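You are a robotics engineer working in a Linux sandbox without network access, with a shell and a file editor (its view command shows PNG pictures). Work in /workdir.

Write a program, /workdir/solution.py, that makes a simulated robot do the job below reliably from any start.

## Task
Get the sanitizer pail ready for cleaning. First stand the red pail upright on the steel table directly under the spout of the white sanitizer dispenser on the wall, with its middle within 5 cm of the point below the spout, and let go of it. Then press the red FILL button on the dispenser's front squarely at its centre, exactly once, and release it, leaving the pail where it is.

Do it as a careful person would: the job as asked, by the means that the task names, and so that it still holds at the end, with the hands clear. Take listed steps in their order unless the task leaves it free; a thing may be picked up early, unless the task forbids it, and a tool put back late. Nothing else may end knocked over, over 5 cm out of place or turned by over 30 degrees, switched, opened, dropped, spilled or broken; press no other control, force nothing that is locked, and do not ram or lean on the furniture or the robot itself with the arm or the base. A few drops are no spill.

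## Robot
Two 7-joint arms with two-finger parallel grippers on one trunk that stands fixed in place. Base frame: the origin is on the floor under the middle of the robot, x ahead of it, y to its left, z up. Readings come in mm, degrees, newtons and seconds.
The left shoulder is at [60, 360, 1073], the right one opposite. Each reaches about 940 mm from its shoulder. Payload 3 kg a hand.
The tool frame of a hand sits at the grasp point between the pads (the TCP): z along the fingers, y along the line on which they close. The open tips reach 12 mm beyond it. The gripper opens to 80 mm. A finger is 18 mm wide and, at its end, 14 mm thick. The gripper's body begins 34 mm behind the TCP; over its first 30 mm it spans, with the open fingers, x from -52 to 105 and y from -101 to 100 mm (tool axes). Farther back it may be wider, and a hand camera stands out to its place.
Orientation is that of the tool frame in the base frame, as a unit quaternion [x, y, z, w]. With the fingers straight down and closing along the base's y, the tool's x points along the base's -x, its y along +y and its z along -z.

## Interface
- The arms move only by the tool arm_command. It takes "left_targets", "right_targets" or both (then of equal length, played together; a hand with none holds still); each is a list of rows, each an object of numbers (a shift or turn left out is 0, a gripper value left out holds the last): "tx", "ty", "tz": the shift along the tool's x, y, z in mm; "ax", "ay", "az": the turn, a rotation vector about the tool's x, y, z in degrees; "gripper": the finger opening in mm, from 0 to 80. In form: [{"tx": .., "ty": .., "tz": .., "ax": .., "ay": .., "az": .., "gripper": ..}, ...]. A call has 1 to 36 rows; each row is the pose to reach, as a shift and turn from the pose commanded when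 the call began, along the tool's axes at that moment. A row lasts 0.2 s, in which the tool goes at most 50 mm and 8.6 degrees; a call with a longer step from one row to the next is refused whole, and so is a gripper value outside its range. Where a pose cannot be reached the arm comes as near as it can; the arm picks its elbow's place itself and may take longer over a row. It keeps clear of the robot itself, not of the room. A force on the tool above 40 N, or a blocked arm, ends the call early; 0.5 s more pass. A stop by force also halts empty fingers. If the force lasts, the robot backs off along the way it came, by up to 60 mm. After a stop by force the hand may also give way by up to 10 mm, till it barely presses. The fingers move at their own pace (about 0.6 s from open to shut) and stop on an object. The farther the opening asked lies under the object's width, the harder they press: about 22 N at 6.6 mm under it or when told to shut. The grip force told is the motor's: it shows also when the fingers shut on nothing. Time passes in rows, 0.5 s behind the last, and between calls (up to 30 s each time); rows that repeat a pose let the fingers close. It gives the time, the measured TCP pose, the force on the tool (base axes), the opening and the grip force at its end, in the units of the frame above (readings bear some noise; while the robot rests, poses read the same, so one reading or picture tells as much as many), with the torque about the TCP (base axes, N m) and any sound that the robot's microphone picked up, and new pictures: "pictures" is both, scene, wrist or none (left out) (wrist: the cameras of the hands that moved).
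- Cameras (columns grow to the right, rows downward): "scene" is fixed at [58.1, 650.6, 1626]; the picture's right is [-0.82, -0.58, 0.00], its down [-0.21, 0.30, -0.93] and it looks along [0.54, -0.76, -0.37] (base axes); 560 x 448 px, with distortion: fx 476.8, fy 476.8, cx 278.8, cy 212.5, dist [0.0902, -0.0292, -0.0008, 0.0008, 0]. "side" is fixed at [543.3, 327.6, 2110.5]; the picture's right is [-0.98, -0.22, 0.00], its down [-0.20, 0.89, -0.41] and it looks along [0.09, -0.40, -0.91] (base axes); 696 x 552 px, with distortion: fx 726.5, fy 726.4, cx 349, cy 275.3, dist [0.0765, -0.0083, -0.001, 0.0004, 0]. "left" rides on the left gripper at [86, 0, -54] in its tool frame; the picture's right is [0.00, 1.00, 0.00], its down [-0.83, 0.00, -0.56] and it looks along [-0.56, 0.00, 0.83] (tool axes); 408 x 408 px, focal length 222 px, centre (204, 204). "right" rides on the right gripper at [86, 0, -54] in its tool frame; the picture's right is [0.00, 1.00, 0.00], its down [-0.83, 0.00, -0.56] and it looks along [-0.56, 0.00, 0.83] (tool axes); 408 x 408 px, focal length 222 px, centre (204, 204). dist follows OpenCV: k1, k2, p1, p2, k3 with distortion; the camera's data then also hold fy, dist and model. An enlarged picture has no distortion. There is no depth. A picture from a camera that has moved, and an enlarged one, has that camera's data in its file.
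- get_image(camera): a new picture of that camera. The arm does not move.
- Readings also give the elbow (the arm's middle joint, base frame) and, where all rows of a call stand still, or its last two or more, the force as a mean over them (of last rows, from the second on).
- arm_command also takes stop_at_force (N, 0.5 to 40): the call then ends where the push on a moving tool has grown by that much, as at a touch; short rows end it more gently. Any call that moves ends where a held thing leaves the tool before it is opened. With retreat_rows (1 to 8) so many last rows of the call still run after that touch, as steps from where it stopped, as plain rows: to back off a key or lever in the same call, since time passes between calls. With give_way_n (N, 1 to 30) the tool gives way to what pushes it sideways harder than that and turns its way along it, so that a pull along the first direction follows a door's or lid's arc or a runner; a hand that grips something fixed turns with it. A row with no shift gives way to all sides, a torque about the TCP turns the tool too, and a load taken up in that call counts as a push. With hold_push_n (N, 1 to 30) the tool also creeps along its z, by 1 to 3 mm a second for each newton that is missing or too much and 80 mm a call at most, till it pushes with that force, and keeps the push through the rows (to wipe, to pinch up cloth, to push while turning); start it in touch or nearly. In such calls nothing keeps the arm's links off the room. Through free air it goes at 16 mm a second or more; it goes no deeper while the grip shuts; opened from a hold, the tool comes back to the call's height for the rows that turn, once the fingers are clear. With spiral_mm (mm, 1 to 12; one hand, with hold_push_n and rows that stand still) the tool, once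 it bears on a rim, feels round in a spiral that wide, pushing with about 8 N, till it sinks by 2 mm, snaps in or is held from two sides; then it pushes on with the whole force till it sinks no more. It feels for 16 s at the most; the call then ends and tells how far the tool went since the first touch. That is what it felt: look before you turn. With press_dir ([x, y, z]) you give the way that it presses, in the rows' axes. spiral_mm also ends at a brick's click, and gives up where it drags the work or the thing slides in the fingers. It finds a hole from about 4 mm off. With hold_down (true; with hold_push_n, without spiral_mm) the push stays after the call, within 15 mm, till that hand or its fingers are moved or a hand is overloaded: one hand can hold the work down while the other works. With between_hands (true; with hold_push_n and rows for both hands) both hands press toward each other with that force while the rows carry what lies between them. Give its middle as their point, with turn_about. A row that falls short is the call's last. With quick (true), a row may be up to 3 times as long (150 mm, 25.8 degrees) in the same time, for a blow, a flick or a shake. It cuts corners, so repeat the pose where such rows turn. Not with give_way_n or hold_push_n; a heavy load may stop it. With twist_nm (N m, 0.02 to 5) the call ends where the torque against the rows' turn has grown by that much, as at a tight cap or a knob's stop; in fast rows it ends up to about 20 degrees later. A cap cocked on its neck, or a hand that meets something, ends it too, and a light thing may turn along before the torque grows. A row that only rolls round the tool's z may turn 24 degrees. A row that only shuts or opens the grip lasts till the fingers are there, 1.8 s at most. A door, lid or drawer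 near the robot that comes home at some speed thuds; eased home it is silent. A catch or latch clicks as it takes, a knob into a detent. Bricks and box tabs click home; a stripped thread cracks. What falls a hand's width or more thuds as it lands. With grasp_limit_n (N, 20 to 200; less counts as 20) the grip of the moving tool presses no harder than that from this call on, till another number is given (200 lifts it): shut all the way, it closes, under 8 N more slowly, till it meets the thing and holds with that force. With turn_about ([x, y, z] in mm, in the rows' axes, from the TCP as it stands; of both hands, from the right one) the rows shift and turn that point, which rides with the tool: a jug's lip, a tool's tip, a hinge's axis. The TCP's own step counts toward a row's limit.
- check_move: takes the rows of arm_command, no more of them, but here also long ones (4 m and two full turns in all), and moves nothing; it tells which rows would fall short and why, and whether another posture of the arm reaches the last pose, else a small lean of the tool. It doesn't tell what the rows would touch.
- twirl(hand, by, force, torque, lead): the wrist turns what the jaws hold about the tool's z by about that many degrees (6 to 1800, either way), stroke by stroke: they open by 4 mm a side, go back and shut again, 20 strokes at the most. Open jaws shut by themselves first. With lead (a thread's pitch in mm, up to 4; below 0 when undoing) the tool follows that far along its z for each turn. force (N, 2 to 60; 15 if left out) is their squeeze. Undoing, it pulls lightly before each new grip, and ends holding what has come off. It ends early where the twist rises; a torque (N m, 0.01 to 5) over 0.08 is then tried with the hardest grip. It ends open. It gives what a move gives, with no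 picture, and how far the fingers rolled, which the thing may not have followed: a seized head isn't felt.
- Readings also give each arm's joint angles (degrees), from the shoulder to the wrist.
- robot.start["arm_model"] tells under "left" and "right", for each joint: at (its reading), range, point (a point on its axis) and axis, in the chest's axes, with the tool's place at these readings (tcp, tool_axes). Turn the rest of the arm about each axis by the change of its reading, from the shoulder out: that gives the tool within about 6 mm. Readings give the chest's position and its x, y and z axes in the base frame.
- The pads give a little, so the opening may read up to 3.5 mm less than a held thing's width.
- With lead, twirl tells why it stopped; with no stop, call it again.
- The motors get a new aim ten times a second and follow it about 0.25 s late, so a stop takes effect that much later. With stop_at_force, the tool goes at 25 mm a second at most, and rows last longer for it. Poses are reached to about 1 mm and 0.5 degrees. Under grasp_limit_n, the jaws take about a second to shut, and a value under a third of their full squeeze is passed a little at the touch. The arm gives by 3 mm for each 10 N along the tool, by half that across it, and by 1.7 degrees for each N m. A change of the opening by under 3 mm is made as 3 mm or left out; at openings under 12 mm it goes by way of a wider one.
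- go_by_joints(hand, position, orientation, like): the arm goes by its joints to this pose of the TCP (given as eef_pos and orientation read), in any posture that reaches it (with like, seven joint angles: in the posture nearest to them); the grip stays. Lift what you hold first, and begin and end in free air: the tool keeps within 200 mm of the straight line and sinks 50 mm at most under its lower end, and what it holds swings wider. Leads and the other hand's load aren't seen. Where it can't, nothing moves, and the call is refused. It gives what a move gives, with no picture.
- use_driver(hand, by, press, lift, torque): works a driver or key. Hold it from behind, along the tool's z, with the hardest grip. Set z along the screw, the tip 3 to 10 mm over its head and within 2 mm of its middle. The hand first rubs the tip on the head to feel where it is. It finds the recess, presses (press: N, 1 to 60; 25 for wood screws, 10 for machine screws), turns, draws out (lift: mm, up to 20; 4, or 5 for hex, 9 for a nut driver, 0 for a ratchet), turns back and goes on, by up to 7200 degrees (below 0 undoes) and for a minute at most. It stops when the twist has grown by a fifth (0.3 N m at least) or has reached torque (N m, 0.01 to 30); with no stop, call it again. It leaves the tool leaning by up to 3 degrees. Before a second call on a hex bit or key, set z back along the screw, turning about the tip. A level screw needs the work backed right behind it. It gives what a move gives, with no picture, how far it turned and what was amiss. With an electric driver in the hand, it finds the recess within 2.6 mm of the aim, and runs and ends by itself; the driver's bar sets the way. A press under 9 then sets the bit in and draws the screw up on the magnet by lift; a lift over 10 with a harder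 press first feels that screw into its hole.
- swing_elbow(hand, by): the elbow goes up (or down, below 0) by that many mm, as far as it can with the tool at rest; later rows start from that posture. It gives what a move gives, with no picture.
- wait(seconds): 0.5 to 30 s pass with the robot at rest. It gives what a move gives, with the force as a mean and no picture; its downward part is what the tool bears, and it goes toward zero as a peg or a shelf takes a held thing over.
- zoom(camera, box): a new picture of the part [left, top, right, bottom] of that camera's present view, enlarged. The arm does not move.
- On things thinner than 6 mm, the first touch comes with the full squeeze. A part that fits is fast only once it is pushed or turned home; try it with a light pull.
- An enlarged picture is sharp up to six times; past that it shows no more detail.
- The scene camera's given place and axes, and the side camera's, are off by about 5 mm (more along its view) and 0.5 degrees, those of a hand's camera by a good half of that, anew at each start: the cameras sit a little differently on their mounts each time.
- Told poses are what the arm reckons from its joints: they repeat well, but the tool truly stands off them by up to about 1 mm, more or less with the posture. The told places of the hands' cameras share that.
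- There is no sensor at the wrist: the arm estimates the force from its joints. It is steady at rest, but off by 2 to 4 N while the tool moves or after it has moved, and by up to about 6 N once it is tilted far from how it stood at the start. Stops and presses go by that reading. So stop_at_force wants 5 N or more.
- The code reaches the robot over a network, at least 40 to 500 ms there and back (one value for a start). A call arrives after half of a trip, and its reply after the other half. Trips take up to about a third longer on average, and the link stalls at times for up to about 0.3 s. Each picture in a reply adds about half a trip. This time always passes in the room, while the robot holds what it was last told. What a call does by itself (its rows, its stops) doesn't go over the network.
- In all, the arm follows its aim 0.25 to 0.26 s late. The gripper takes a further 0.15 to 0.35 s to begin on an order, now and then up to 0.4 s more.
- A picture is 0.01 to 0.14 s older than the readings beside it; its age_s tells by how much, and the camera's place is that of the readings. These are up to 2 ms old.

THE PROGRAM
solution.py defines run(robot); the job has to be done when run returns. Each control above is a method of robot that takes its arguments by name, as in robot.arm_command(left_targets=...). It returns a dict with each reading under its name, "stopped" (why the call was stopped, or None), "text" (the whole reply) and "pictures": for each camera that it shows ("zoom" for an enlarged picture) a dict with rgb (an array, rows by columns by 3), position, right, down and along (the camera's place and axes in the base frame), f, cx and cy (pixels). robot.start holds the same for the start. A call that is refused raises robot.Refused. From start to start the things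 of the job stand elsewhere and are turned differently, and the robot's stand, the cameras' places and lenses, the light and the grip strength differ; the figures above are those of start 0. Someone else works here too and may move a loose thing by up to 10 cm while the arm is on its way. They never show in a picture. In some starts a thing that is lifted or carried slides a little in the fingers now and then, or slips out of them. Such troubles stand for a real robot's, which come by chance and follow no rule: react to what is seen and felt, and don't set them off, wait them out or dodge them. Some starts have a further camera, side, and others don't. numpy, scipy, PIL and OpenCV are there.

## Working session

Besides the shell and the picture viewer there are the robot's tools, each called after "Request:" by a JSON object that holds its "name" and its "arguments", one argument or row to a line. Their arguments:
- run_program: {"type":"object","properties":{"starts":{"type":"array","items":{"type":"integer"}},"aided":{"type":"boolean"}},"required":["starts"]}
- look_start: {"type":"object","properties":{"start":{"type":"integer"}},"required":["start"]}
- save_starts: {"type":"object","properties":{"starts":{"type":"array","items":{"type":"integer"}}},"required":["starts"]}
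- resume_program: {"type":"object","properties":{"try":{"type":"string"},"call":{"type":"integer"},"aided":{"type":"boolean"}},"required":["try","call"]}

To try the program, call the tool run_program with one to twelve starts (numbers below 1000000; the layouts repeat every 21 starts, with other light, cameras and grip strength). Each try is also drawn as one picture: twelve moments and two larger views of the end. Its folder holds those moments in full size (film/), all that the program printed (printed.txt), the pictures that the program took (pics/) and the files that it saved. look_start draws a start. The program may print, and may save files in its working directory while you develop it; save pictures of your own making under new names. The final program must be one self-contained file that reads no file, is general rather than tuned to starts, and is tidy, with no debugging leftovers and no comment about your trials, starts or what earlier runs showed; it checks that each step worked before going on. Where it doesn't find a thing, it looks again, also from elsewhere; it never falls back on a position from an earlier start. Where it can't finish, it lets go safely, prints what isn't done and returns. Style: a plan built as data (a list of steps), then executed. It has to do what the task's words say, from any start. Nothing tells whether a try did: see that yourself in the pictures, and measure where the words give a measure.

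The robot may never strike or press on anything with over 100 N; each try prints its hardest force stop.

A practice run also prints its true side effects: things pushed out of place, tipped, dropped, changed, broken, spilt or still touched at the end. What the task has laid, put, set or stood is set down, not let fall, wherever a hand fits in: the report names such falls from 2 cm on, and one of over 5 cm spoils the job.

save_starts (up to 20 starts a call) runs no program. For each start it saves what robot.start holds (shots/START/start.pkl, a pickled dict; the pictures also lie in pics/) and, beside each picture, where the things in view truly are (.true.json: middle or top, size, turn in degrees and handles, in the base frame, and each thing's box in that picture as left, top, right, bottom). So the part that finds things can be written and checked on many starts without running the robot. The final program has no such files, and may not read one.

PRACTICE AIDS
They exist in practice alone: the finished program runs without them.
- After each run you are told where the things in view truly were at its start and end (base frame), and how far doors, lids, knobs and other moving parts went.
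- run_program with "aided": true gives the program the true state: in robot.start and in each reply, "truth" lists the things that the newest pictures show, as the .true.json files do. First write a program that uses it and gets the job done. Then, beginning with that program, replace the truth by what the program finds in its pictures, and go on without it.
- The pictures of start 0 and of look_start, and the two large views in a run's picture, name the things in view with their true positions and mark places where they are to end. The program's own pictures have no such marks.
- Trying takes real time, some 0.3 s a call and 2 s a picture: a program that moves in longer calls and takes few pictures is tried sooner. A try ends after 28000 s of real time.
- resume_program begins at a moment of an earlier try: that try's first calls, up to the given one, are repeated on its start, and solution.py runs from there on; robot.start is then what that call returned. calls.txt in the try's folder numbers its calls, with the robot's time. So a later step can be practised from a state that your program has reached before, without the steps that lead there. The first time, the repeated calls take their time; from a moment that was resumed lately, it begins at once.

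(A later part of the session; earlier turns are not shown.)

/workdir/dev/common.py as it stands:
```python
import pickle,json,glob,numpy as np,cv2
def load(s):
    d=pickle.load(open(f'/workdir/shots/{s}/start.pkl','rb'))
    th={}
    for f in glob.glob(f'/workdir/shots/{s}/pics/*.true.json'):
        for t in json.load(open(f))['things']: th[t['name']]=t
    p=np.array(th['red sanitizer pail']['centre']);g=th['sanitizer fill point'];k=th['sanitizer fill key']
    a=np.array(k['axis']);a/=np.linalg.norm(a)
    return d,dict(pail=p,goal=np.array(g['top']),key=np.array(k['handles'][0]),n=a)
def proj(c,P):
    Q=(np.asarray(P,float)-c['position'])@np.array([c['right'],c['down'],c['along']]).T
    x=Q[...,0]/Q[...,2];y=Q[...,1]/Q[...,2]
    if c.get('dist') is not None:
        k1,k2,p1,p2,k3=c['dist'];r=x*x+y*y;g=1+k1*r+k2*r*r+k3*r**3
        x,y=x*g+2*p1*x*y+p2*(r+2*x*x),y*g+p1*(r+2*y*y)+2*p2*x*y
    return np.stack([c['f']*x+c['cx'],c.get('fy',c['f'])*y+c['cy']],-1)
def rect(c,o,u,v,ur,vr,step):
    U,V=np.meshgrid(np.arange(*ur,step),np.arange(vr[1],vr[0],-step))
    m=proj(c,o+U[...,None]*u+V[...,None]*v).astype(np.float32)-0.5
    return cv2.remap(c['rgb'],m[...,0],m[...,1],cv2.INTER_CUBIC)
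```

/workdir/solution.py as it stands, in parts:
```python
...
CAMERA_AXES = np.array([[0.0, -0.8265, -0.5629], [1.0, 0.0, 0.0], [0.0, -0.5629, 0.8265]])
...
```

Request:
{"name": "run_program", "arguments": {
  "starts": [50001,50002,50003,50004,50005,50006,50007,50008,50009,50010,50011]
}}

```text
start 50001: the program ran to its end; ended at 80 s after 61 calls; force stops 0; side effects: none; picture: runs/017_start50001/film.png
truly, at the start (base frame, mm): red sanitizer pail middle [562.0, -1.0, 970.0], turned 176.0 degrees; sanitizer fill point top [778.0, 6.0, 900.0], turned 92.0 degrees; sanitizer fill key middle [863.0, 8.0, 1360.0], slid to -0.0 (shut 0.0, open 4.0)
truly, at the end (base frame, mm): red sanitizer pail middle [779.0, 7.0, 970.0], turned 179.0 degrees; sanitizer fill point top [778.0, 6.0, 900.0], turned 92.0 degrees; sanitizer fill key middle [863.0, 8.0, 1360.0], slid to -0.0 (shut 0.0, open 4.0); sanitizer concentrate pack middle [919.0, 158.0, 1345.0], turned -88.0 degrees; chemical wall unit light button middle [723.0, -326.0, 1606.0], slid to -0.0 (shut 0.0, open 2.0)
truly, parts that move: sanitizer fill key slides from 0 (shut) to 4 (open) mm: -0 at the start, -0 to 3.1 on the way, -0 at the end; chemical wall unit light button slides from 0 (shut) to 2 (open) mm: -0 at the start, -0 to -0 on the way, -0 at the end
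carry the pail under the spout: the pail has slid down in the fingers
Done: the pail stands 5 mm from the point under the spout, and FILL was pressed once.

start 50002: the program ran to its end; ended at 71 s after 46 calls; force stops 0; side effects: none; picture: runs/017_start50002/film.png
truly, at the start (base frame, mm): red sanitizer pail middle [540.0, -37.0, 970.0], turned -165.0 degrees; sanitizer fill point top [754.0, 59.0, 900.0], turned 94.0 degrees; sanitizer fill key middle [839.0, 64.0, 1360.0], slid to -0.0 (shut 0.0, open 4.0)
truly, at the end (base frame, mm): red sanitizer pail middle [756.0, 63.0, 970.0], turned -161.0 degrees; sanitizer fill point top [754.0, 59.0, 900.0], turned 94.0 degrees; sanitizer fill key middle [839.0, 64.0, 1360.0], slid to -0.0 (shut 0.0, open 4.0); sanitizer concentrate pack middle [890.0, 216.0, 1345.0], turned -86.0 degrees
truly, parts that move: sanitizer fill key slides from 0 (shut) to 4 (open) mm: -0 at the start, -0 to 3.4 on the way, -0 at the end
Done: the pail stands 6 mm from the point under the spout, and FILL was pressed once.

start 50003: the program ran to its end; ended at 108 s after 78 calls; force stops 0; side effects: none; picture: runs/017_start50003/film.png
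truly, at the start (base frame, mm): red sanitizer pail middle [559.0, 47.0, 970.0], turned 167.0 degrees; sanitizer fill point top [762.0, 168.0, 900.0], turned 97.0 degrees; sanitizer fill key middle [847.0, 178.0, 1360.0], slid to -0.0 (shut 0.0, open 4.0); chemical wall unit light button middle [738.0, -168.0, 1606.0], slid to -0.0 (shut 0.0, open 2.0)
truly, at the end (base frame, mm): red sanitizer pail middle [759.0, 169.0, 970.0], turned 172.0 degrees; sanitizer fill point top [762.0, 168.0, 900.0], turned 97.0 degrees; sanitizer fill key middle [847.0, 178.0, 1360.0], slid to -0.0 (shut 0.0, open 4.0); sanitizer concentrate pack middle [889.0, 332.0, 1345.0], turned -83.0 degrees; chemical wall unit light button middle [738.0, -168.0, 1606.0], slid to -0.0 (shut 0.0, open 2.0)
truly, parts that move: sanitizer fill key slides from 0 (shut) to 4 (open) mm: -0 at the start, -0 to 3.7 on the way, -0 at the end; chemical wall unit light button slides from 0 (shut) to 2 (open) mm: -0 at the start, -0 to -0 on the way, -0 at the end
carry the pail under the spout: the pail has slid down in the fingers
carry the pail under the spout: the pail has slid down in the fingers
Done: the pail stands 2 mm from the point under the spout, and FILL was pressed once.

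start 50004: the program ran to its end; ended at 89 s after 63 calls; force stops 0; side effects: none; picture: runs/017_start50004/film.png
truly, at the start (base frame, mm): red sanitizer pail middle [316.0, 422.0, 970.0], turned 80.0 degrees; sanitizer fill point top [503.0, 559.0, 900.0], turned 135.0 degrees; sanitizer fill key middle [564.0, 619.0, 1360.0], slid to -0.0 (shut 0.0, open 4.0); chemical wall unit light button middle [691.0, 280.0, 1606.0], slid to -0.0 (shut 0.0, open 2.0)
truly, at the end (base frame, mm): red sanitizer pail middle [507.0, 564.0, 970.0], turned 25.0 degrees; sanitizer fill point top [503.0, 559.0, 900.0], turned 135.0 degrees; sanitizer fill key middle [564.0, 619.0, 1360.0], slid to -0.0 (shut 0.0, open 4.0); sanitizer concentrate pack middle [502.0, 767.0, 1345.0], turned -45.0 degrees; chemical wall unit light button middle [691.0, 280.0, 1606.0], slid to -0.0 (shut 0.0, open 2.0)
truly, parts that move: sanitizer fill key slides from 0 (shut) to 4 (open) mm: -0 at the start, -0 to 2.8 on the way, -0 at the end; chemical wall unit light button slides from 0 (shut) to 2 (open) mm: -0 at the start, -0 to -0 on the way, -0 at the end
carry the pail under the spout: the pail has slid down in the fingers
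Done: the pail stands 6 mm from the point under the spout, and FILL was pressed once.

start 50005: the program ran to its end; ended at 69 s after 46 calls; force stops 0; side effects: none; picture: runs/017_start50005/film.png
truly, at the start (base frame, mm): red sanitizer pail middle [571.0, 25.0, 970.0], turned -7.0 degrees; sanitizer fill point top [804.0, 51.0, 900.0], turned 89.0 degrees; sanitizer fill key middle [890.0, 49.0, 1360.0], slid to -0.0 (shut 0.0, open 4.0)
truly, at the end (base frame, mm): red sanitizer pail middle [807.0, 50.0, 970.0], turned -5.0 degrees; sanitizer fill point top [804.0, 51.0, 900.0], turned 89.0 degrees; sanitizer fill key middle [890.0, 49.0, 1360.0], slid to -0.0 (shut 0.0, open 4.0); sanitizer concentrate pack middle [954.0, 196.0, 1345.0], turned -91.0 degrees; chemical wall unit light button middle [731.0, -277.0, 1606.0], slid to -0.0 (shut 0.0, open 2.0)
truly, parts that move: sanitizer fill key slides from 0 (shut) to 4 (open) mm: -0 at the start, -0 to 3.2 on the way, -0 at the end; chemical wall unit light button slides from 0 (shut) to 2 (open) mm: -0 at the start, -0 to -0 on the way, -0 at the end
Done: the pail stands 3 mm from the point under the spout, and FILL was pressed once.

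start 50006: the program ran to its end; ended at 87 s after 46 calls; force stops 0; side effects: none; picture: runs/017_start50006/film.png
truly, at the start (base frame, mm): red sanitizer pail middle [578.0, -15.0, 970.0], turned -160.0 degrees; sanitizer fill point top [749.0, 116.0, 900.0], turned 96.0 degrees; sanitizer fill key middle [834.0, 126.0, 1360.0], slid to -0.0 (shut 0.0, open 4.0); chemical wall unit light button middle [721.0, -219.0, 1606.0], slid to -0.0 (shut 0.0, open 2.0)
truly, at the end (base frame, mm): red sanitizer pail middle [751.0, 120.0, 970.0], turned -159.0 degrees; sanitizer fill point top [749.0, 116.0, 900.0], turned 96.0 degrees; sanitizer fill key middle [834.0, 126.0, 1360.0], slid to -0.0 (shut 0.0, open 4.0); sanitizer concentrate pack middle [878.0, 280.0, 1345.0], turned -84.0 degrees; chemical wall unit light button middle [721.0, -219.0, 1606.0], slid to -0.0 (shut 0.0, open 2.0)
truly, parts that move: sanitizer fill key slides from 0 (shut) to 4 (open) mm: -0 at the start, -0 to 3.6 on the way, -0 at the end; chemical wall unit light button slides from 0 (shut) to 2 (open) mm: -0 at the start, -0 to -0 on the way, -0 at the end
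Done: the pail stands 5 mm from the point under the spout, and FILL was pressed once.

start 50007: the program ran to its end; ended at 69 s after 49 calls; force stops 0; side effects: none; picture: runs/017_start50007/film.png
truly, at the start (base frame, mm): red sanitizer pail middle [529.0, -24.0, 970.0], turned -94.0 degrees; sanitizer fill point top [772.0, 10.0, 900.0], turned 88.0 degrees; sanitizer fill key middle [857.0, 7.0, 1360.0], slid to -0.0 (shut 0.0, open 4.0); chemical wall unit light button middle [694.0, -318.0, 1606.0], slid to -0.0 (shut 0.0, open 2.0)
truly, at the end (base frame, mm): red sanitizer pail middle [786.0, 8.0, 970.0], turned -84.0 degrees; sanitizer fill point top [772.0, 10.0, 900.0], turned 88.0 degrees; sanitizer fill key middle [857.0, 7.0, 1360.0], slid to -0.0 (shut 0.0, open 4.0); sanitizer concentrate pack middle [923.0, 152.0, 1345.0], turned -92.0 degrees; chemical wall unit light button middle [694.0, -318.0, 1606.0], slid to -0.0 (shut 0.0, open 2.0)
truly, parts that move: sanitizer fill key slides from 0 (shut) to 4 (open) mm: -0 at the start, -0 to 3.8 on the way, -0 at the end; chemical wall unit light button slides from 0 (shut) to 2 (open) mm: -0 at the start, -0 to -0 on the way, -0 at the end
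Done: the pail stands 12 mm from the point under the spout, and FILL was pressed once.

start 50008: the program ran to its end; ended at 81 s after 46 calls; force stops 0; side effects: none; picture: runs/017_start50008/film.png
truly, at the start (base frame, mm): red sanitizer pail middle [453.0, 293.0, 970.0], turned -142.0 degrees; sanitizer fill point top [570.0, 507.0, 900.0], turned 132.0 degrees; sanitizer fill key middle [633.0, 564.0, 1360.0], slid to -0.0 (shut 0.0, open 4.0)
truly, at the end (base frame, mm): red sanitizer pail middle [567.0, 498.0, 970.0], turned -155.0 degrees; sanitizer fill point top [570.0, 507.0, 900.0], turned 132.0 degrees; sanitizer fill key middle [633.0, 564.0, 1360.0], slid to -0.0 (shut 0.0, open 4.0); sanitizer concentrate pack middle [579.0, 714.0, 1345.0], turned -48.0 degrees; chemical wall unit light button middle [742.0, 218.0, 1606.0], slid to -0.0 (shut 0.0, open 2.0)
truly, parts that move: sanitizer fill key slides from 0 (shut) to 4 (open) mm: -0 at the start, -0 to 3.5 on the way, -0 at the end; chemical wall unit light button slides from 0 (shut) to 2 (open) mm: -0 at the start, -0 to -0 on the way, -0 at the end
Done: the pail stands 5 mm from the point under the spout, and FILL was pressed once.

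start 50009: the program ran to its end; ended at 77 s after 46 calls; force stops 0; side effects: none; picture: runs/017_start50009/film.png
truly, at the start (base frame, mm): red sanitizer pail middle [573.0, -44.0, 970.0], turned -1.0 degrees; sanitizer fill point top [751.0, 48.0, 900.0], turned 95.0 degrees; sanitizer fill key middle [836.0, 56.0, 1360.0], slid to -0.0 (shut 0.0, open 4.0)
truly, at the end (base frame, mm): red sanitizer pail middle [749.0, 50.0, 970.0], turned 0.0 degrees; sanitizer fill point top [751.0, 48.0, 900.0], turned 95.0 degrees; sanitizer fill key middle [836.0, 56.0, 1360.0], slid to -0.0 (shut 0.0, open 4.0); sanitizer concentrate pack middle [883.0, 209.0, 1345.0], turned -85.0 degrees
truly, parts that move: sanitizer fill key slides from 0 (shut) to 4 (open) mm: -0 at the start, -0 to 2.8 on the way, -0 at the end
Done: the pail stands 3 mm from the point under the spout, and FILL was pressed once.

start 50010: the program ran to its end; ended at 62 s after 46 calls; force stops 0; side effects: none; picture: runs/017_start50010/film.png
truly, at the start (base frame, mm): red sanitizer pail middle [409.0, -23.0, 970.0], turned 17.0 degrees; sanitizer fill point top [644.0, -63.0, 900.0], turned 96.0 degrees; sanitizer fill key middle [729.0, -54.0, 1360.0], slid to -0.0 (shut 0.0, open 4.0); chemical wall unit light button middle [614.0, -398.0, 1606.0], slid to -0.0 (shut 0.0, open 2.0)
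truly, at the end (base frame, mm): red sanitizer pail middle [643.0, -62.0, 970.0], turned 20.0 degrees; sanitizer fill point top [644.0, -63.0, 900.0], turned 96.0 degrees; sanitizer fill key middle [729.0, -54.0, 1360.0], slid to -0.0 (shut 0.0, open 4.0); sanitizer concentrate pack middle [773.0, 100.0, 1345.0], turned -84.0 degrees; chemical wall unit light button middle [614.0, -398.0, 1606.0], slid to -0.0 (shut 0.0, open 2.0)
truly, parts that move: sanitizer fill key slides from 0 (shut) to 4 (open) mm: -0 at the start, -0 to 2.9 on the way, -0 at the end; chemical wall unit light button slides from 0 (shut) to 2 (open) mm: -0 at the start, -0 to -0 on the way, -0 at the end
Done: the pail stands 5 mm from the point under the spout, and FILL was pressed once.

start 50011: the program ran to its end; ended at 92 s after 62 calls; force stops 0; side effects: none; picture: runs/017_start50011/film.png
truly, at the start (base frame, mm): red sanitizer pail middle [640.0, 66.0, 970.0], turned -19.0 degrees; sanitizer fill point top [810.0, 1.0, 900.0], turned 91.0 degrees; sanitizer fill key middle [895.0, 2.0, 1360.0], slid to -0.0 (shut 0.0, open 4.0)
truly, at the end (base frame, mm): red sanitizer pail middle [809.0, 2.0, 970.0], turned -14.0 degrees; sanitizer fill point top [810.0, 1.0, 900.0], turned 91.0 degrees; sanitizer fill key middle [895.0, 2.0, 1360.0], slid to -0.0 (shut 0.0, open 4.0); sanitizer concentrate pack middle [954.0, 151.0, 1345.0], turned -89.0 degrees
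truly, parts that move: sanitizer fill key slides from 0 (shut) to 4 (open) mm: -0 at the start, -0 to 3.8 on the way, -0 at the end; chemical wall unit light button slides from 0 (shut) to 2 (open) mm: -0 at the start, -0 to -0 on the way, -0 at the end
carry the pail under the spout: the pail has slid down in the fingers
Done: the pail stands 3 mm from the point under the spout, and FILL was pressed once.
```

Request:
{"name": "run_program", "arguments": {
  "starts": [50012,50013,50014,50015,50016,50017,50018,50019,50020,50021]
}}

```text
start 50012: the program ran to its end; ended at 82 s after 62 calls; force stops 0; side effects: none; picture: runs/018_start50012/film.png
truly, at the start (base frame, mm): red sanitizer pail middle [603.0, -56.0, 970.0], turned -155.0 degrees; sanitizer fill point top [792.0, 35.0, 900.0], turned 94.0 degrees; sanitizer fill key middle [877.0, 40.0, 1360.0], slid to -0.0 (shut 0.0, open 4.0)
truly, at the end (base frame, mm): red sanitizer pail middle [788.0, 38.0, 970.0], turned -161.0 degrees; sanitizer fill point top [792.0, 35.0, 900.0], turned 94.0 degrees; sanitizer fill key middle [877.0, 40.0, 1360.0], slid to -0.0 (shut 0.0, open 4.0); sanitizer concentrate pack middle [928.0, 192.0, 1345.0], turned -86.0 degrees
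truly, parts that move: sanitizer fill key slides from 0 (shut) to 4 (open) mm: -0 at the start, -0 to 3.8 on the way, -0 at the end
carry the pail under the spout: the pail has slid down in the fingers
Done: the pail stands 6 mm from the point under the spout, and FILL was pressed once.

start 50013: the program ran to its end; ended at 62 s after 46 calls; force stops 0; side effects: none; picture: runs/018_start50013/film.png
truly, at the start (base frame, mm): red sanitizer pail middle [566.0, 342.0, 970.0], turned -94.0 degrees; sanitizer fill point top [649.0, 505.0, 900.0], turned 129.0 degrees; sanitizer fill key middle [716.0, 558.0, 1360.0], slid to -0.0 (shut 0.0, open 4.0)
truly, at the end (base frame, mm): red sanitizer pail middle [652.0, 503.0, 970.0], turned -96.0 degrees; sanitizer fill point top [649.0, 505.0, 900.0], turned 129.0 degrees; sanitizer fill key middle [716.0, 558.0, 1360.0], slid to -0.0 (shut 0.0, open 4.0); sanitizer concentrate pack middle [671.0, 711.0, 1345.0], turned -51.0 degrees
truly, parts that move: sanitizer fill key slides from 0 (shut) to 4 (open) mm: -0 at the start, -0 to 3.1 on the way, -0 at the end; chemical wall unit light button slides from 0 (shut) to 2 (open) mm: -0 at the start, -0 to -0 on the way, -0 at the end
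Done: the pail stands 4 mm from the point under the spout, and FILL was pressed once.

start 50014: the program ran to its end; ended at 85 s after 46 calls; force stops 0; side effects: none; picture: runs/018_start50014/film.png
truly, at the start (base frame, mm): red sanitizer pail middle [572.0, -27.0, 970.0], turned 72.0 degrees; sanitizer fill point top [779.0, 50.0, 900.0], turned 90.0 degrees; sanitizer fill key middle [865.0, 51.0, 1360.0], slid to -0.0 (shut 0.0, open 4.0)
truly, at the end (base frame, mm): red sanitizer pail middle [782.0, 51.0, 970.0], turned 75.0 degrees; sanitizer fill point top [779.0, 50.0, 900.0], turned 90.0 degrees; sanitizer fill key middle [865.0, 51.0, 1360.0], slid to -0.0 (shut 0.0, open 4.0); sanitizer concentrate pack middle [925.0, 199.0, 1345.0], turned -90.0 degrees; chemical wall unit light button middle [716.0, -280.0, 1606.0], slid to -0.0 (shut 0.0, open 2.0)
truly, parts that move: sanitizer fill key slides from 0 (shut) to 4 (open) mm: -0 at the start, -0 to 3.5 on the way, -0 at the end; chemical wall unit light button slides from 0 (shut) to 2 (open) mm: -0 at the start, -0 to -0 on the way, -0 at the end
Done: the pail stands 5 mm from the point under the spout, and FILL was pressed once.

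start 50015: the program ran to its end; ended at 63 s after 46 calls; force stops 0; side effects: none; picture: runs/018_start50015/film.png
truly, at the start (base frame, mm): red sanitizer pail middle [564.0, -45.0, 970.0], turned -146.0 degrees; sanitizer fill point top [771.0, 36.0, 900.0], turned 93.0 degrees; sanitizer fill key middle [856.0, 40.0, 1360.0], slid to -0.0 (shut 0.0, open 4.0)
truly, at the end (base frame, mm): red sanitizer pail middle [775.0, 38.0, 970.0], turned -147.0 degrees; sanitizer fill point top [771.0, 36.0, 900.0], turned 93.0 degrees; sanitizer fill key middle [856.0, 40.0, 1360.0], slid to -0.0 (shut 0.0, open 4.0); sanitizer concentrate pack middle [909.0, 191.0, 1345.0], turned -87.0 degrees
truly, parts that move: sanitizer fill key slides from 0 (shut) to 4 (open) mm: -0 at the start, -0 to 3.4 on the way, -0 at the end
Done: the pail stands 2 mm from the point under the spout, and FILL was pressed once.

start 50016: the program ran to its end; ended at 64 s after 46 calls; force stops 0; side effects: none; picture: runs/018_start50016/film.png
truly, at the start (base frame, mm): red sanitizer pail middle [513.0, -7.0, 970.0], turned 52.0 degrees; sanitizer fill point top [762.0, 27.0, 900.0], turned 87.0 degrees; sanitizer fill key middle [847.0, 23.0, 1360.0], slid to -0.0 (shut 0.0, open 4.0); chemical wall unit light button middle [679.0, -299.0, 1606.0], slid to -0.0 (shut 0.0, open 2.0)
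truly, at the end (base frame, mm): red sanitizer pail middle [767.0, 29.0, 970.0], turned 72.0 degrees; sanitizer fill point top [762.0, 27.0, 900.0], turned 87.0 degrees; sanitizer fill key middle [847.0, 23.0, 1360.0], slid to -0.0 (shut 0.0, open 4.0); sanitizer concentrate pack middle [915.0, 167.0, 1345.0], turned -93.0 degrees; chemical wall unit light button middle [679.0, -299.0, 1606.0], slid to -0.0 (shut 0.0, open 2.0)
truly, parts that move: sanitizer fill key slides from 0 (shut) to 4 (open) mm: -0 at the start, -0 to 3.1 on the way, -0 at the end; chemical wall unit light button slides from 0 (shut) to 2 (open) mm: -0 at the start, -0 to -0 on the way, -0 at the end
Done: the pail stands 6 mm from the point under the spout, and FILL was pressed once.

start 50017: the program ran to its end; ended at 97 s after 62 calls; force stops 0; side effects: none; picture: runs/018_start50017/film.png
truly, at the start (base frame, mm): red sanitizer pail middle [644.0, 188.0, 970.0], turned -47.0 degrees; sanitizer fill point top [816.0, 98.0, 900.0], turned 94.0 degrees; sanitizer fill key middle [902.0, 104.0, 1360.0], slid to -0.0 (shut 0.0, open 4.0)
truly, at the end (base frame, mm): red sanitizer pail middle [819.0, 102.0, 970.0], turned -41.0 degrees; sanitizer fill point top [816.0, 98.0, 900.0], turned 94.0 degrees; sanitizer fill key middle [902.0, 104.0, 1360.0], slid to -0.0 (shut 0.0, open 4.0); sanitizer concentrate pack middle [952.0, 255.0, 1345.0], turned -86.0 degrees; chemical wall unit light button middle [773.0, -235.0, 1606.0], slid to -0.0 (shut 0.0, open 2.0)
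truly, parts that move: sanitizer fill key slides from 0 (shut) to 4 (open) mm: -0 at the start, -0 to 3.6 on the way, -0 at the end; chemical wall unit light button slides from 0 (shut) to 2 (open) mm: -0 at the start, -0 to -0 on the way, -0 at the end
carry the pail under the spout: the pail has slid down in the fingers
Done: the pail stands 3 mm from the point under the spout, and FILL was pressed once.

start 50018: the program ran to its end; ended at 60 s after 46 calls; force stops 0; side effects: none; picture: runs/018_start50018/film.png
truly, at the start (base frame, mm): red sanitizer pail middle [604.0, 24.0, 970.0], turned 34.0 degrees; sanitizer fill point top [775.0, 107.0, 900.0], turned 96.0 degrees; sanitizer fill key middle [860.0, 117.0, 1360.0], slid to -0.0 (shut 0.0, open 4.0)
truly, at the end (base frame, mm): red sanitizer pail middle [791.0, 104.0, 970.0], turned 48.0 degrees; sanitizer fill point top [775.0, 107.0, 900.0], turned 96.0 degrees; sanitizer fill key middle [860.0, 117.0, 1360.0], slid to -0.0 (shut 0.0, open 4.0); sanitizer concentrate pack middle [904.0, 270.0, 1345.0], turned -84.0 degrees
truly, parts that move: sanitizer fill key slides from 0 (shut) to 4 (open) mm: -0 at the start, -0 to 3.4 on the way, -0 at the end
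Done: the pail stands 14 mm from the point under the spout, and FILL was pressed once.

start 50019: the program ran to its end; ended at 72 s after 46 calls; force stops 0; side effects: none; picture: runs/018_start50019/film.png
truly, at the start (base frame, mm): red sanitizer pail middle [386.0, 371.0, 970.0], turned 59.0 degrees; sanitizer fill point top [552.0, 513.0, 900.0], turned 128.0 degrees; sanitizer fill key middle [619.0, 566.0, 1360.0], slid to -0.0 (shut 0.0, open 4.0); sanitizer concentrate pack middle [575.0, 720.0, 1345.0], turned -52.0 degrees
truly, at the end (base frame, mm): red sanitizer pail middle [553.0, 507.0, 970.0], turned 31.0 degrees; sanitizer fill point top [552.0, 513.0, 900.0], turned 128.0 degrees; sanitizer fill key middle [619.0, 566.0, 1360.0], slid to -0.0 (shut 0.0, open 4.0); sanitizer concentrate pack middle [575.0, 720.0, 1345.0], turned -52.0 degrees
truly, parts that move: sanitizer fill key slides from 0 (shut) to 4 (open) mm: -0 at the start, -0 to 3.4 on the way, -0 at the end
Done: the pail stands 4 mm from the point under the spout, and FILL was pressed once.

start 50020: the program ran to its end; ended at 77 s after 46 calls; force stops 0; side effects: none; picture: runs/018_start50020/film.png
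truly, at the start (base frame, mm): red sanitizer pail middle [532.0, 39.0, 970.0], turned 84.0 degrees; sanitizer fill point top [748.0, 123.0, 900.0], turned 94.0 degrees; sanitizer fill key middle [833.0, 128.0, 1360.0], slid to -0.0 (shut 0.0, open 4.0); chemical wall unit light button middle [703.0, -210.0, 1606.0], slid to -0.0 (shut 0.0, open 2.0)
truly, at the end (base frame, mm): red sanitizer pail middle [741.0, 126.0, 970.0], turned 94.0 degrees; sanitizer fill point top [748.0, 123.0, 900.0], turned 94.0 degrees; sanitizer fill key middle [833.0, 128.0, 1360.0], slid to -0.0 (shut 0.0, open 4.0); sanitizer concentrate pack middle [884.0, 280.0, 1345.0], turned -86.0 degrees; chemical wall unit light button middle [703.0, -210.0, 1606.0], slid to -0.0 (shut 0.0, open 2.0)
truly, parts that move: sanitizer fill key slides from 0 (shut) to 4 (open) mm: -0 at the start, -0 to 2.8 on the way, -0 at the end; chemical wall unit light button slides from 0 (shut) to 2 (open) mm: -0 at the start, -0 to -0 on the way, -0 at the end
Done: the pail stands 7 mm from the point under the spout, and FILL was pressed once.

start 50021: the program ran to its end; ended at 68 s after 46 calls; force stops 0; side effects: none; picture: runs/018_start50021/film.png
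truly, at the start (base frame, mm): red sanitizer pail middle [447.0, 421.0, 970.0], turned -113.0 degrees; sanitizer fill point top [520.0, 623.0, 900.0], turned 141.0 degrees; sanitizer fill key middle [574.0, 689.0, 1360.0], slid to -0.0 (shut 0.0, open 4.0)
truly, at the end (base frame, mm): red sanitizer pail middle [524.0, 624.0, 970.0], turned -130.0 degrees; sanitizer fill point top [520.0, 623.0, 900.0], turned 141.0 degrees; sanitizer fill key middle [574.0, 689.0, 1360.0], slid to -0.0 (shut 0.0, open 4.0); sanitizer concentrate pack middle [498.0, 829.0, 1345.0], turned -39.0 degrees; chemical wall unit light button middle [734.0, 363.0, 1606.0], slid to -0.0 (shut 0.0, open 2.0)
truly, parts that move: sanitizer fill key slides from 0 (shut) to 4 (open) mm: -0 at the start, -0 to 3.4 on the way, -0 at the end; chemical wall unit light button slides from 0 (shut) to 2 (open) mm: -0 at the start, -0 to -0 on the way, -0 at the end
Done: the pail stands 3 mm from the point under the spout, and FILL was pressed once.
```

```bash
cd /workdir && tail -12 runs/018_start50021/calls.txt | cut -c1-200; ls runs/018_start50021/film | tr '\n' ' '; echo; cat > dev/verify.py <<'EOF'
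import sys,glob,json,re,os,hashlib,numpy as np
sys.dont_write_bytecode=True; sys.path[:0]=['/workdir/dev','/workdir']
from common import load
import solution as S
from PIL import Image,ImageDraw
runs=sorted(glob.glob('/workdir/runs/01[78]_start*'))
tiles=[]
for d in runs:
    s=int(d.split('start')[1]);t=load(s%21)[1];n=t['n']
    f=[x for x in sorted(glob.glob(d+'/pics/*.json')) if re.search('_(left|right).json',x)][-1]
    p=json.load(open(f));ax=np.array([p['right'],p['down'],p['along']]).T@S.CAMERA_AXES.T
    tcp=np.array(p['position'])-ax@S.CAMERA_AT
    tip=tcp+ax@[0,-48 if s%21==10 else 0,12]
    off=tip-t['key'];off-=n*(off@n)
    same=hashlib.md5(open(d+'/solution.py','rb').read()).hexdigest()[:6]
    print(s,same,'off centre %.1f mm'%np.linalg.norm(off),'lean %.1f deg'%np.degrees(np.arccos(min(1,ax[:,2]@n))),end=' | ' if s%2 else '\n')
    fs=sorted(glob.glob(d+'/film/*'))
    im=Image.open(fs[9]).convert('RGB');w,h=im.size
    im=im.crop((int(w*.3),int(h*.1),int(w*.95),h)).resize((228,252));ImageDraw.Draw(im).text((3,3),str(s),fill='yellow');tiles.append(im)
o=Image.new('RGB',(228*7,252*3))
for i,im in enumerate(tiles): o.paste(im,(228*(i%7),252*(i//7)))
o.save('/workdir/dev/v.png')
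EOF
python3 dev/verify.py; echo; md5sum solution.py
```

```text
35 44.6 s arm_command
36 44.8 s get_image
37 45.0 s check_move
38 48.5 s arm_command
39 48.7 s get_image
40 50.9 s arm_command
41 53.4 s arm_command
42 53.6 s zoom
43 60.4 s arm_command
44 63.5 s arm_command
45 68.1 s wait
46 68.3 s zoom
00_0s.png 01_7s.png 02_12s.png 03_18s.png 04_25s.png 05_31s.png 06_39s.png 07_45s.png 08_51s.png 09_60s.png 10_68s.png 11_68s.png 
50001 f43587 off centre 0.6 mm lean 0.7 deg | 50002 f43587 off centre 1.5 mm lean 0.4 deg
50003 f43587 off centre 2.6 mm lean 0.9 deg | 50004 f43587 off centre 0.6 mm lean 1.2 deg
50005 f43587 off centre 1.4 mm lean 0.6 deg | 50006 f43587 off centre 4.5 mm lean 1.0 deg
50007 f43587 off centre 3.2 mm lean 0.5 deg | 50008 f43587 off centre 2.3 mm lean 0.3 deg
50009 f43587 off centre 2.4 mm lean 0.7 deg | 50010 f43587 off centre 1.0 mm lean 1.3 deg
50011 f43587 off centre 1.5 mm lean 2.3 deg | 50012 f43587 off centre 1.2 mm lean 0.0 deg
50013 f43587 off centre 2.5 mm lean 0.5 deg | 50014 f43587 off centre 4.6 mm lean 0.5 deg
50015 f43587 off centre 4.8 mm lean 0.8 deg | 50016 f43587 off centre 2.2 mm lean 0.9 deg
50017 f43587 off centre 0.9 mm lean 0.6 deg | 50018 f43587 off centre 2.4 mm lean 0.5 deg
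50019 f43587 off centre 0.7 mm lean 0.6 deg | 50020 f43587 off centre 3.2 mm lean 0.3 deg
50021 f43587 off centre 1.4 mm lean 0.5 deg | 
f43587f4280def9b751e56084ea8e76d  solution.py
```

View /workdir/dev/v.png

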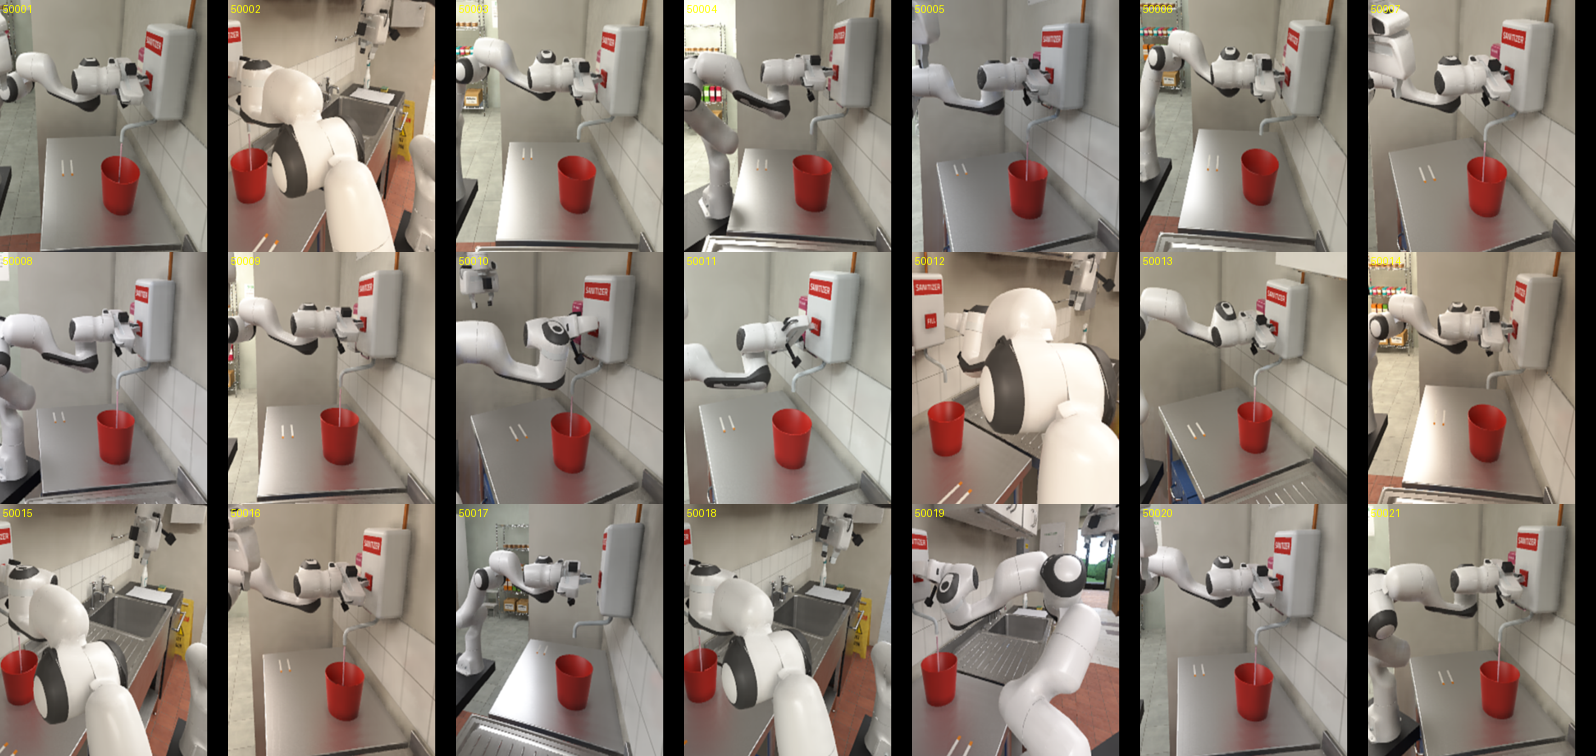

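```bash
cd /workdir && md5sum solution.py && wc -l solution.py && ls && ls -d */ | head -50 && find . -maxdepth 3 -name calls.txt | grep -E '500(0|1|2)' | sort | head -30
```

```text
f43587f4280def9b751e56084ea8e76d  solution.py
888 solution.py
dev
pics
runs
shots
solution.py
start0
dev/
pics/
runs/
shots/
start0/
./runs/017_start50001/calls.txt
./runs/017_start50002/calls.txt
./runs/017_start50003/calls.txt
./runs/017_start50004/calls.txt
./runs/017_start50005/calls.txt
./runs/017_start50006/calls.txt
./runs/017_start50007/calls.txt
./runs/017_start50008/calls.txt
./runs/017_start50009/calls.txt
./runs/017_start50010/calls.txt
./runs/017_start50011/calls.txt
./runs/018_start50012/calls.txt
./runs/018_start50013/calls.txt
./runs/018_start50014/calls.txt
./runs/018_start50015/calls.txt
./runs/018_start50016/calls.txt
./runs/018_start50017/calls.txt
./runs/018_start50018/calls.txt
./runs/018_start50019/calls.txt
./runs/018_start50020/calls.txt
./runs/018_start50021/calls.txt
```

```bash
cd /workdir && grep -n "^def \|^class \|^PLAN\|    def " solution.py && sed -n '/^def press/,$p' solution.py | head -220
```

```text
20:def unit(vector):
25:def flat(vector):
30:def turn(axis, angle):
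34:def level(bearing):
39:def bearing_of(vector):
49:class View:
52:    def __init__(self, camera, picture, mount):
67:    def project(self, points, mount=None):
73:    def ray(self, pixel):
76:    def mm_per_pixel(self, point):
80:def sample(image, pixels):
88:class Patch:
96:def red_patches(view, bridge=5):
113:def sharp_edges(redness, hull, count=80):
130:def misfit(patch, corners, mount=None):
140:def agreement(patch, corners):
150:def softened(errors, scale):
158:class Dispenser:
165:    def inward(self):
169:    def leftward(self):
172:    def solids(self):
184:def fit_dispenser(guess, sightings, mounts=None):
191:    def unpack(x):
195:    def errors(x):
200:    def cost(x, scale):
218:def sight_dispenser(view, near=None):
245:def tube_end_scores(view, points):
278:def sight_spout(dispenser, views):
297:def fit_pail(patch, guess, doubt):
301:    def cost(place, scale):
311:def sight_pail(view):
338:class Setback(Exception):
343:class Pose:
347:    def shifted(self, shift):
350:    def backed(self, distance):
353:    def offset_to(self, other):
358:    def way_to(self, other, mm, degrees):
368:def way_through(poses, mm, degrees):
372:def looking(eye, target):
380:def clearance(poses, points):
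387:class Rig:
390:    def __init__(self, robot):
398:    def note(self, reply):
404:    def pose(self, hand):
408:    def opening(self, hand):
411:    def shoulder(self, hand):
415:    def nearer_hand(self, point):
418:    def stretch(self, hand, pose):
423:    def rows(self, hand, poses, **extra):
429:    def reaches(self, hand, poses):
437:    def follow(self, hand, poses, mm=35.0, degrees=7.0, gripper=None, **options):
449:    def move(self, hand, *poses, **options):
458:    def move_to_any(self, hand, poses, **options):
466:    def set_fingers(self, hand, opening):
470:    def view(self, camera, picture):
473:    def look(self, camera):
476:    def look_closely(self, camera, point, radius):
509:class Grip:
515:    def on(self, pail, heading):
521:    def carrying(self, pail, spout):
527:    def route(self, pail, spout):
536:def overlooking(pail, heading, spout):
544:class Press:
550:    def on(self, dispenser, depth):
556:def presses(dispenser, shoulder):
560:    def square(x):
572:class Job:
575:    def __init__(self, robot):
585:    def aim(self, hand, target):
592:    def obstacles(self):
600:    def off_target(self):
603:    def pail_is_placed(self):
608:    def holds_nothing(self):
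611:    def find_dispenser(self):
626:    def survey_dispenser(self):
632:        def look_from_here(camera):
652:    def choose_grip(self):
656:        def strain(grip):
675:    def spot_pail(self, *cameras):
687:    def measure_pail(self, heading):
693:    def home_in_on_pail(self):
704:    def find_pail(self):
718:    def grip_pail(self):
734:    def held_place(self):
739:    def feels_pail(self):
742:    def check_hold(self):
750:    def carry_pail(self):
757:    def let_go(self):
771:    def withdraw(self):
778:    def set_pail_down(self):
784:    def check_placing(self):
790:    def choose_press(self):
800:    def line_up_with_key(self):
811:    def check_pail_stayed(self):
821:    def press_key(self):
831:    def release_key(self):
835:    def await_filling(self):
842:class Step:
850:PLAN = [
867:def run(robot):
def presses(dispenser, shoulder):
    """Shut fingers, or else the open hand's far finger, which reaches a little farther."""
    inward = dispenser.inward

    def square(x):
        return np.column_stack([x, np.cross(inward, x), inward])

    for roll in (20, 45, 0, 70):
        yield Press(turn(inward, np.sign(shoulder[1]) * roll) @ square(-UP), 0.0, 0.0)
    hinge = unit(np.cross(dispenser.key - shoulder, inward))
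    for side in sorted((1, -1), key=lambda side: side * hinge[2]):
        yield Press(turn(hinge, 2.0) @ square(side * hinge), 80.0, side * 48.0)


# ---------------------------------------------------------------- the steps

class Job:
    """What is known so far, and the steps of the plan."""

    def __init__(self, robot):
        self.rig = Rig(robot)
        self.hand = self.watcher = None
        self.dispenser = self.spout = self.pail = self.grip = self.press = None
        self.sightings = []
        self.in_hand = None      # the pail's place in the tool frame, while it is gripped
        self.sag = 0.0           # how far it has slid down since
        self.grips = 0
        self.way_out = []        # poses that take the hand away from the pail or the key

    def aim(self, hand, target):
        """Points a hand's camera at a target from a lookout in front of its shoulder."""
        shoulder = self.rig.shoulder(hand)
        eyes = [shoulder + [ahead, -np.sign(shoulder[1]) * inward, rise]
                for ahead, inward, rise in ((200, 100, 400), (260, 100, 440), (160, 30, 450))]
        return self.rig.move_to_any(hand, [looking(eye, target) for eye in eyes], gripper=80)

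    def obstacles(self):
        """Points on the spout and on the dispenser's front."""
        front = self.dispenser
        bend, root = self.spout + 50 * UP, front.key + 50 * front.inward - 120 * UP
        face = [front.key + across * front.leftward + rise * UP
                for across in range(-210, 211, 35) for rise in (-130, -90, -30)]
        return np.vstack([np.linspace(self.spout, bend, 6), np.linspace(bend, root, 10), face])

    def off_target(self):
        return float(np.linalg.norm(flat(self.pail - self.spout)))

    def pail_is_placed(self):
        behind_spout = (self.pail - self.spout) @ self.dispenser.inward > 5
        can_regrip = not behind_spout and self.grips < MAX_GRIPS
        return self.off_target() < (WELL_PLACED if can_regrip else PLACED)

    def holds_nothing(self):
        return self.in_hand is None

    def find_dispenser(self):
        rig = self.rig
        hints = [sight_dispenser(rig.view(camera, rig.frames[camera]))
                 for camera in rig.fixed_cameras]
        targets = [hint[0].key for hint in hints if hint]
        targets += [800 * level(bearing) + 1350 * UP for bearing in (10, 45, -10, -45, 75, -75)]
        for target in targets:
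            hand = rig.nearer_hand(target)
            if self.aim(hand, target) and (seen := sight_dispenser(rig.look(hand))):
                self.dispenser = seen[0]
                self.hand = rig.nearer_hand(self.dispenser.key)
                self.watcher = "right" if self.hand == "left" else "left"
                return
        raise Setback("the dispenser is nowhere to be seen")

    def survey_dispenser(self):
        rig, front = self.rig, self.dispenser
        middle = front.key - 40 * front.inward - 45 * UP
        outward = -np.sign(rig.shoulder(self.hand)[1])
        views, self.sightings = [], []

        def look_from_here(camera):
            views.append(rig.look_closely(camera, middle, 240))
            if seen := sight_dispenser(views[-1], near=front):
                self.sightings.append(seen[1])

        if self.aim(self.watcher, middle):
            look_from_here(self.watcher)
        for slant, rise in ((30, 110), (0, 110), (45, 60), (15, 170), (-15, 110)):
            back = -level(front.bearing + outward * slant)
            poses = [looking(middle + distance * back + (rise + more) * UP, middle)
                     for distance, more in ((390, 0), (360, 50), (440, 50))]
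            if rig.move_to_any(self.hand, poses, gripper=80):
                look_from_here(self.hand)
            if len(views) >= 3 and len(self.sightings) >= 2:
                self.dispenser, share = fit_dispenser(front, self.sightings, rig.mounts)
                self.spout = sight_spout(self.dispenser, views)
                if share >= 0.5 and self.spout is not None:
                    return
        raise Setback("the key and the spout could not be made out")

    def choose_grip(self):
        """Takes the easiest grip that clears the dispenser and is in reach all the way."""
        rig, pail, facing = self.rig, self.pail, self.dispenser.bearing

        def strain(grip):
            poses = grip.on(pail, grip.pick), grip.on(pail + flat(self.spout - pail), grip.place)
            stretches = np.array([rig.stretch(self.hand, pose) for pose in poses])
            cramped = np.maximum(400 - stretches, 0) + np.maximum(stretches - 600, 0)
            return (np.sum((cramped / 50) ** 2) + ((grip.pick - grip.place) / 45) ** 2
                    + ((grip.place - facing) / 30) ** 2
                    + 0.5 * (grip.side != np.sign(rig.shoulder(self.hand)[1])))

        obstacles = self.obstacles()
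        options = [Grip(side, facing + pick, facing + place) for side, pick, place
                   in itertools.product((1, -1), range(-90, 91, 15), range(-45, 46, 15))]
        for grip in sorted(options, key=strain):
            route = grip.route(pail, self.spout)
            way = way_through([rig.pose(self.hand), *route], 15, 5)
            if clearance(way, obstacles) > SPOUT_RADIUS + 5 and rig.reaches(self.hand, route):
                self.grip = grip
                return
        raise Setback("no grip on the pail is in reach")

    def spot_pail(self, *cameras):
        """Notes the pail's place as the first of the cameras that sees it has it.

        A half hidden pail seems far away, so only a rim at a likely height counts.
        """
        for camera in cameras:
            pail = sight_pail(self.rig.look(camera))
            if pail is not None and HEADROOM[0] < self.spout[2] - pail[2] < HEADROOM[1]:
                self.pail = pail
                return True
        return False

    def measure_pail(self, heading):
        """Looks down on the pail from near by; tells whether it was seen."""
        pose = overlooking(self.pail, heading, self.spout)
        self.rig.move(self.hand, pose, mm=25, gripper=GRIP_OPENING)
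        return self.spot_pail(self.hand)

    def home_in_on_pail(self):
        """Looks from near by, till the pail is seen where the look before had it."""
        for _ in range(3):
            expected = self.pail
            self.choose_grip()
            if not self.measure_pail(self.grip.pick):
                return False
            if np.linalg.norm(self.pail - expected) < 30:
                return True
        return False

    def find_pail(self):
        if self.pail is not None and self.home_in_on_pail():
            return
        front = self.dispenser
        table = self.spout - 120 * front.inward - 180 * UP
        self.aim(self.watcher, table)
        if self.spot_pail(self.watcher, *self.rig.fixed_cameras) and self.home_in_on_pail():
            return
        for across in (0, 300, -300):
            if (self.aim(self.hand, table + across * front.leftward)
                    and self.spot_pail(self.hand) and self.home_in_on_pail()):
                return
        raise Setback("the pail is not seen standing upright")

    def grip_pail(self):
        rig = self.rig
        self.choose_grip()
        over, above, taken = self.grip.route(self.pail, self.spout)[:3]
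        rig.move(self.hand, over, above, mm=20, gripper=GRIP_OPENING)
        self.way_out = [above, over]
        patches = red_patches(rig.look(self.hand), bridge=3)
        if not patches or np.percentile(np.abs(misfit(patches[0], self.pail + PAIL)), 70) > 6:
            raise Setback("the pail is no longer where it was seen")
        rig.move(self.hand, taken, mm=5, stop_at_force=7)
        rig.set_fingers(self.hand, 0)
        self.in_hand, self.sag = taken.axes.T @ (self.pail - taken.position), 0.0
        if not self.feels_pail():
            raise Setback("the pail's wall is not between the fingers")
        self.grips += 1

    def held_place(self):
        """Where the gripped pail is, unless it has slid."""
        pose = self.rig.pose(self.hand)
        return pose.position + pose.axes @ self.in_hand

    def feels_pail(self):
        return 1.5 < self.rig.opening(self.hand) < 12

    def check_hold(self):
        """Feels whether the pail is still held, and looks how far it has slid in the fingers."""
        if not self.feels_pail():
            raise Setback("the pail has slipped out of the fingers")
        expected = self.held_place()
        if patches := red_patches(self.rig.look(self.hand), bridge=3):
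            self.sag = expected[2] - fit_pail(patches[0], expected, 8.0)[2]

    def carry_pail(self):
        for pose in self.grip.carrying(self.pail, self.spout):
            if self.sag > LIFT - 5 and self.grips < MAX_GRIPS:
                raise Setback("the pail has slid down in the fingers")
            self.rig.move(self.hand, pose, mm=12, degrees=3)
            self.check_hold()

    def let_go(self):
        """Lowers what the hand holds till the table bears it, and opens the fingers."""
        rig = self.rig
        for leeway in (2, 6, 6):
            drop = self.held_place()[2] - max(self.sag, 0) - self.pail[2]
            if drop < leeway or not self.feels_pail():
                break
            lower = rig.pose(self.hand).shifted(-(drop + 3) * UP)
            rig.follow(self.hand, [lower], mm=2, stop_at_force=6)
        rig.set_fingers(self.hand, GRIP_OPENING)
        self.pail = self.pail + flat(self.held_place() - self.pail)
        self.in_hand = None
        self.way_out = [rig.pose(self.hand).backed(APPROACH)]

    def withdraw(self):
        """Lets go safely and takes the hand away from the pail or the key."""
        if not self.holds_nothing():
            self.let_go()
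        while self.way_out:
```

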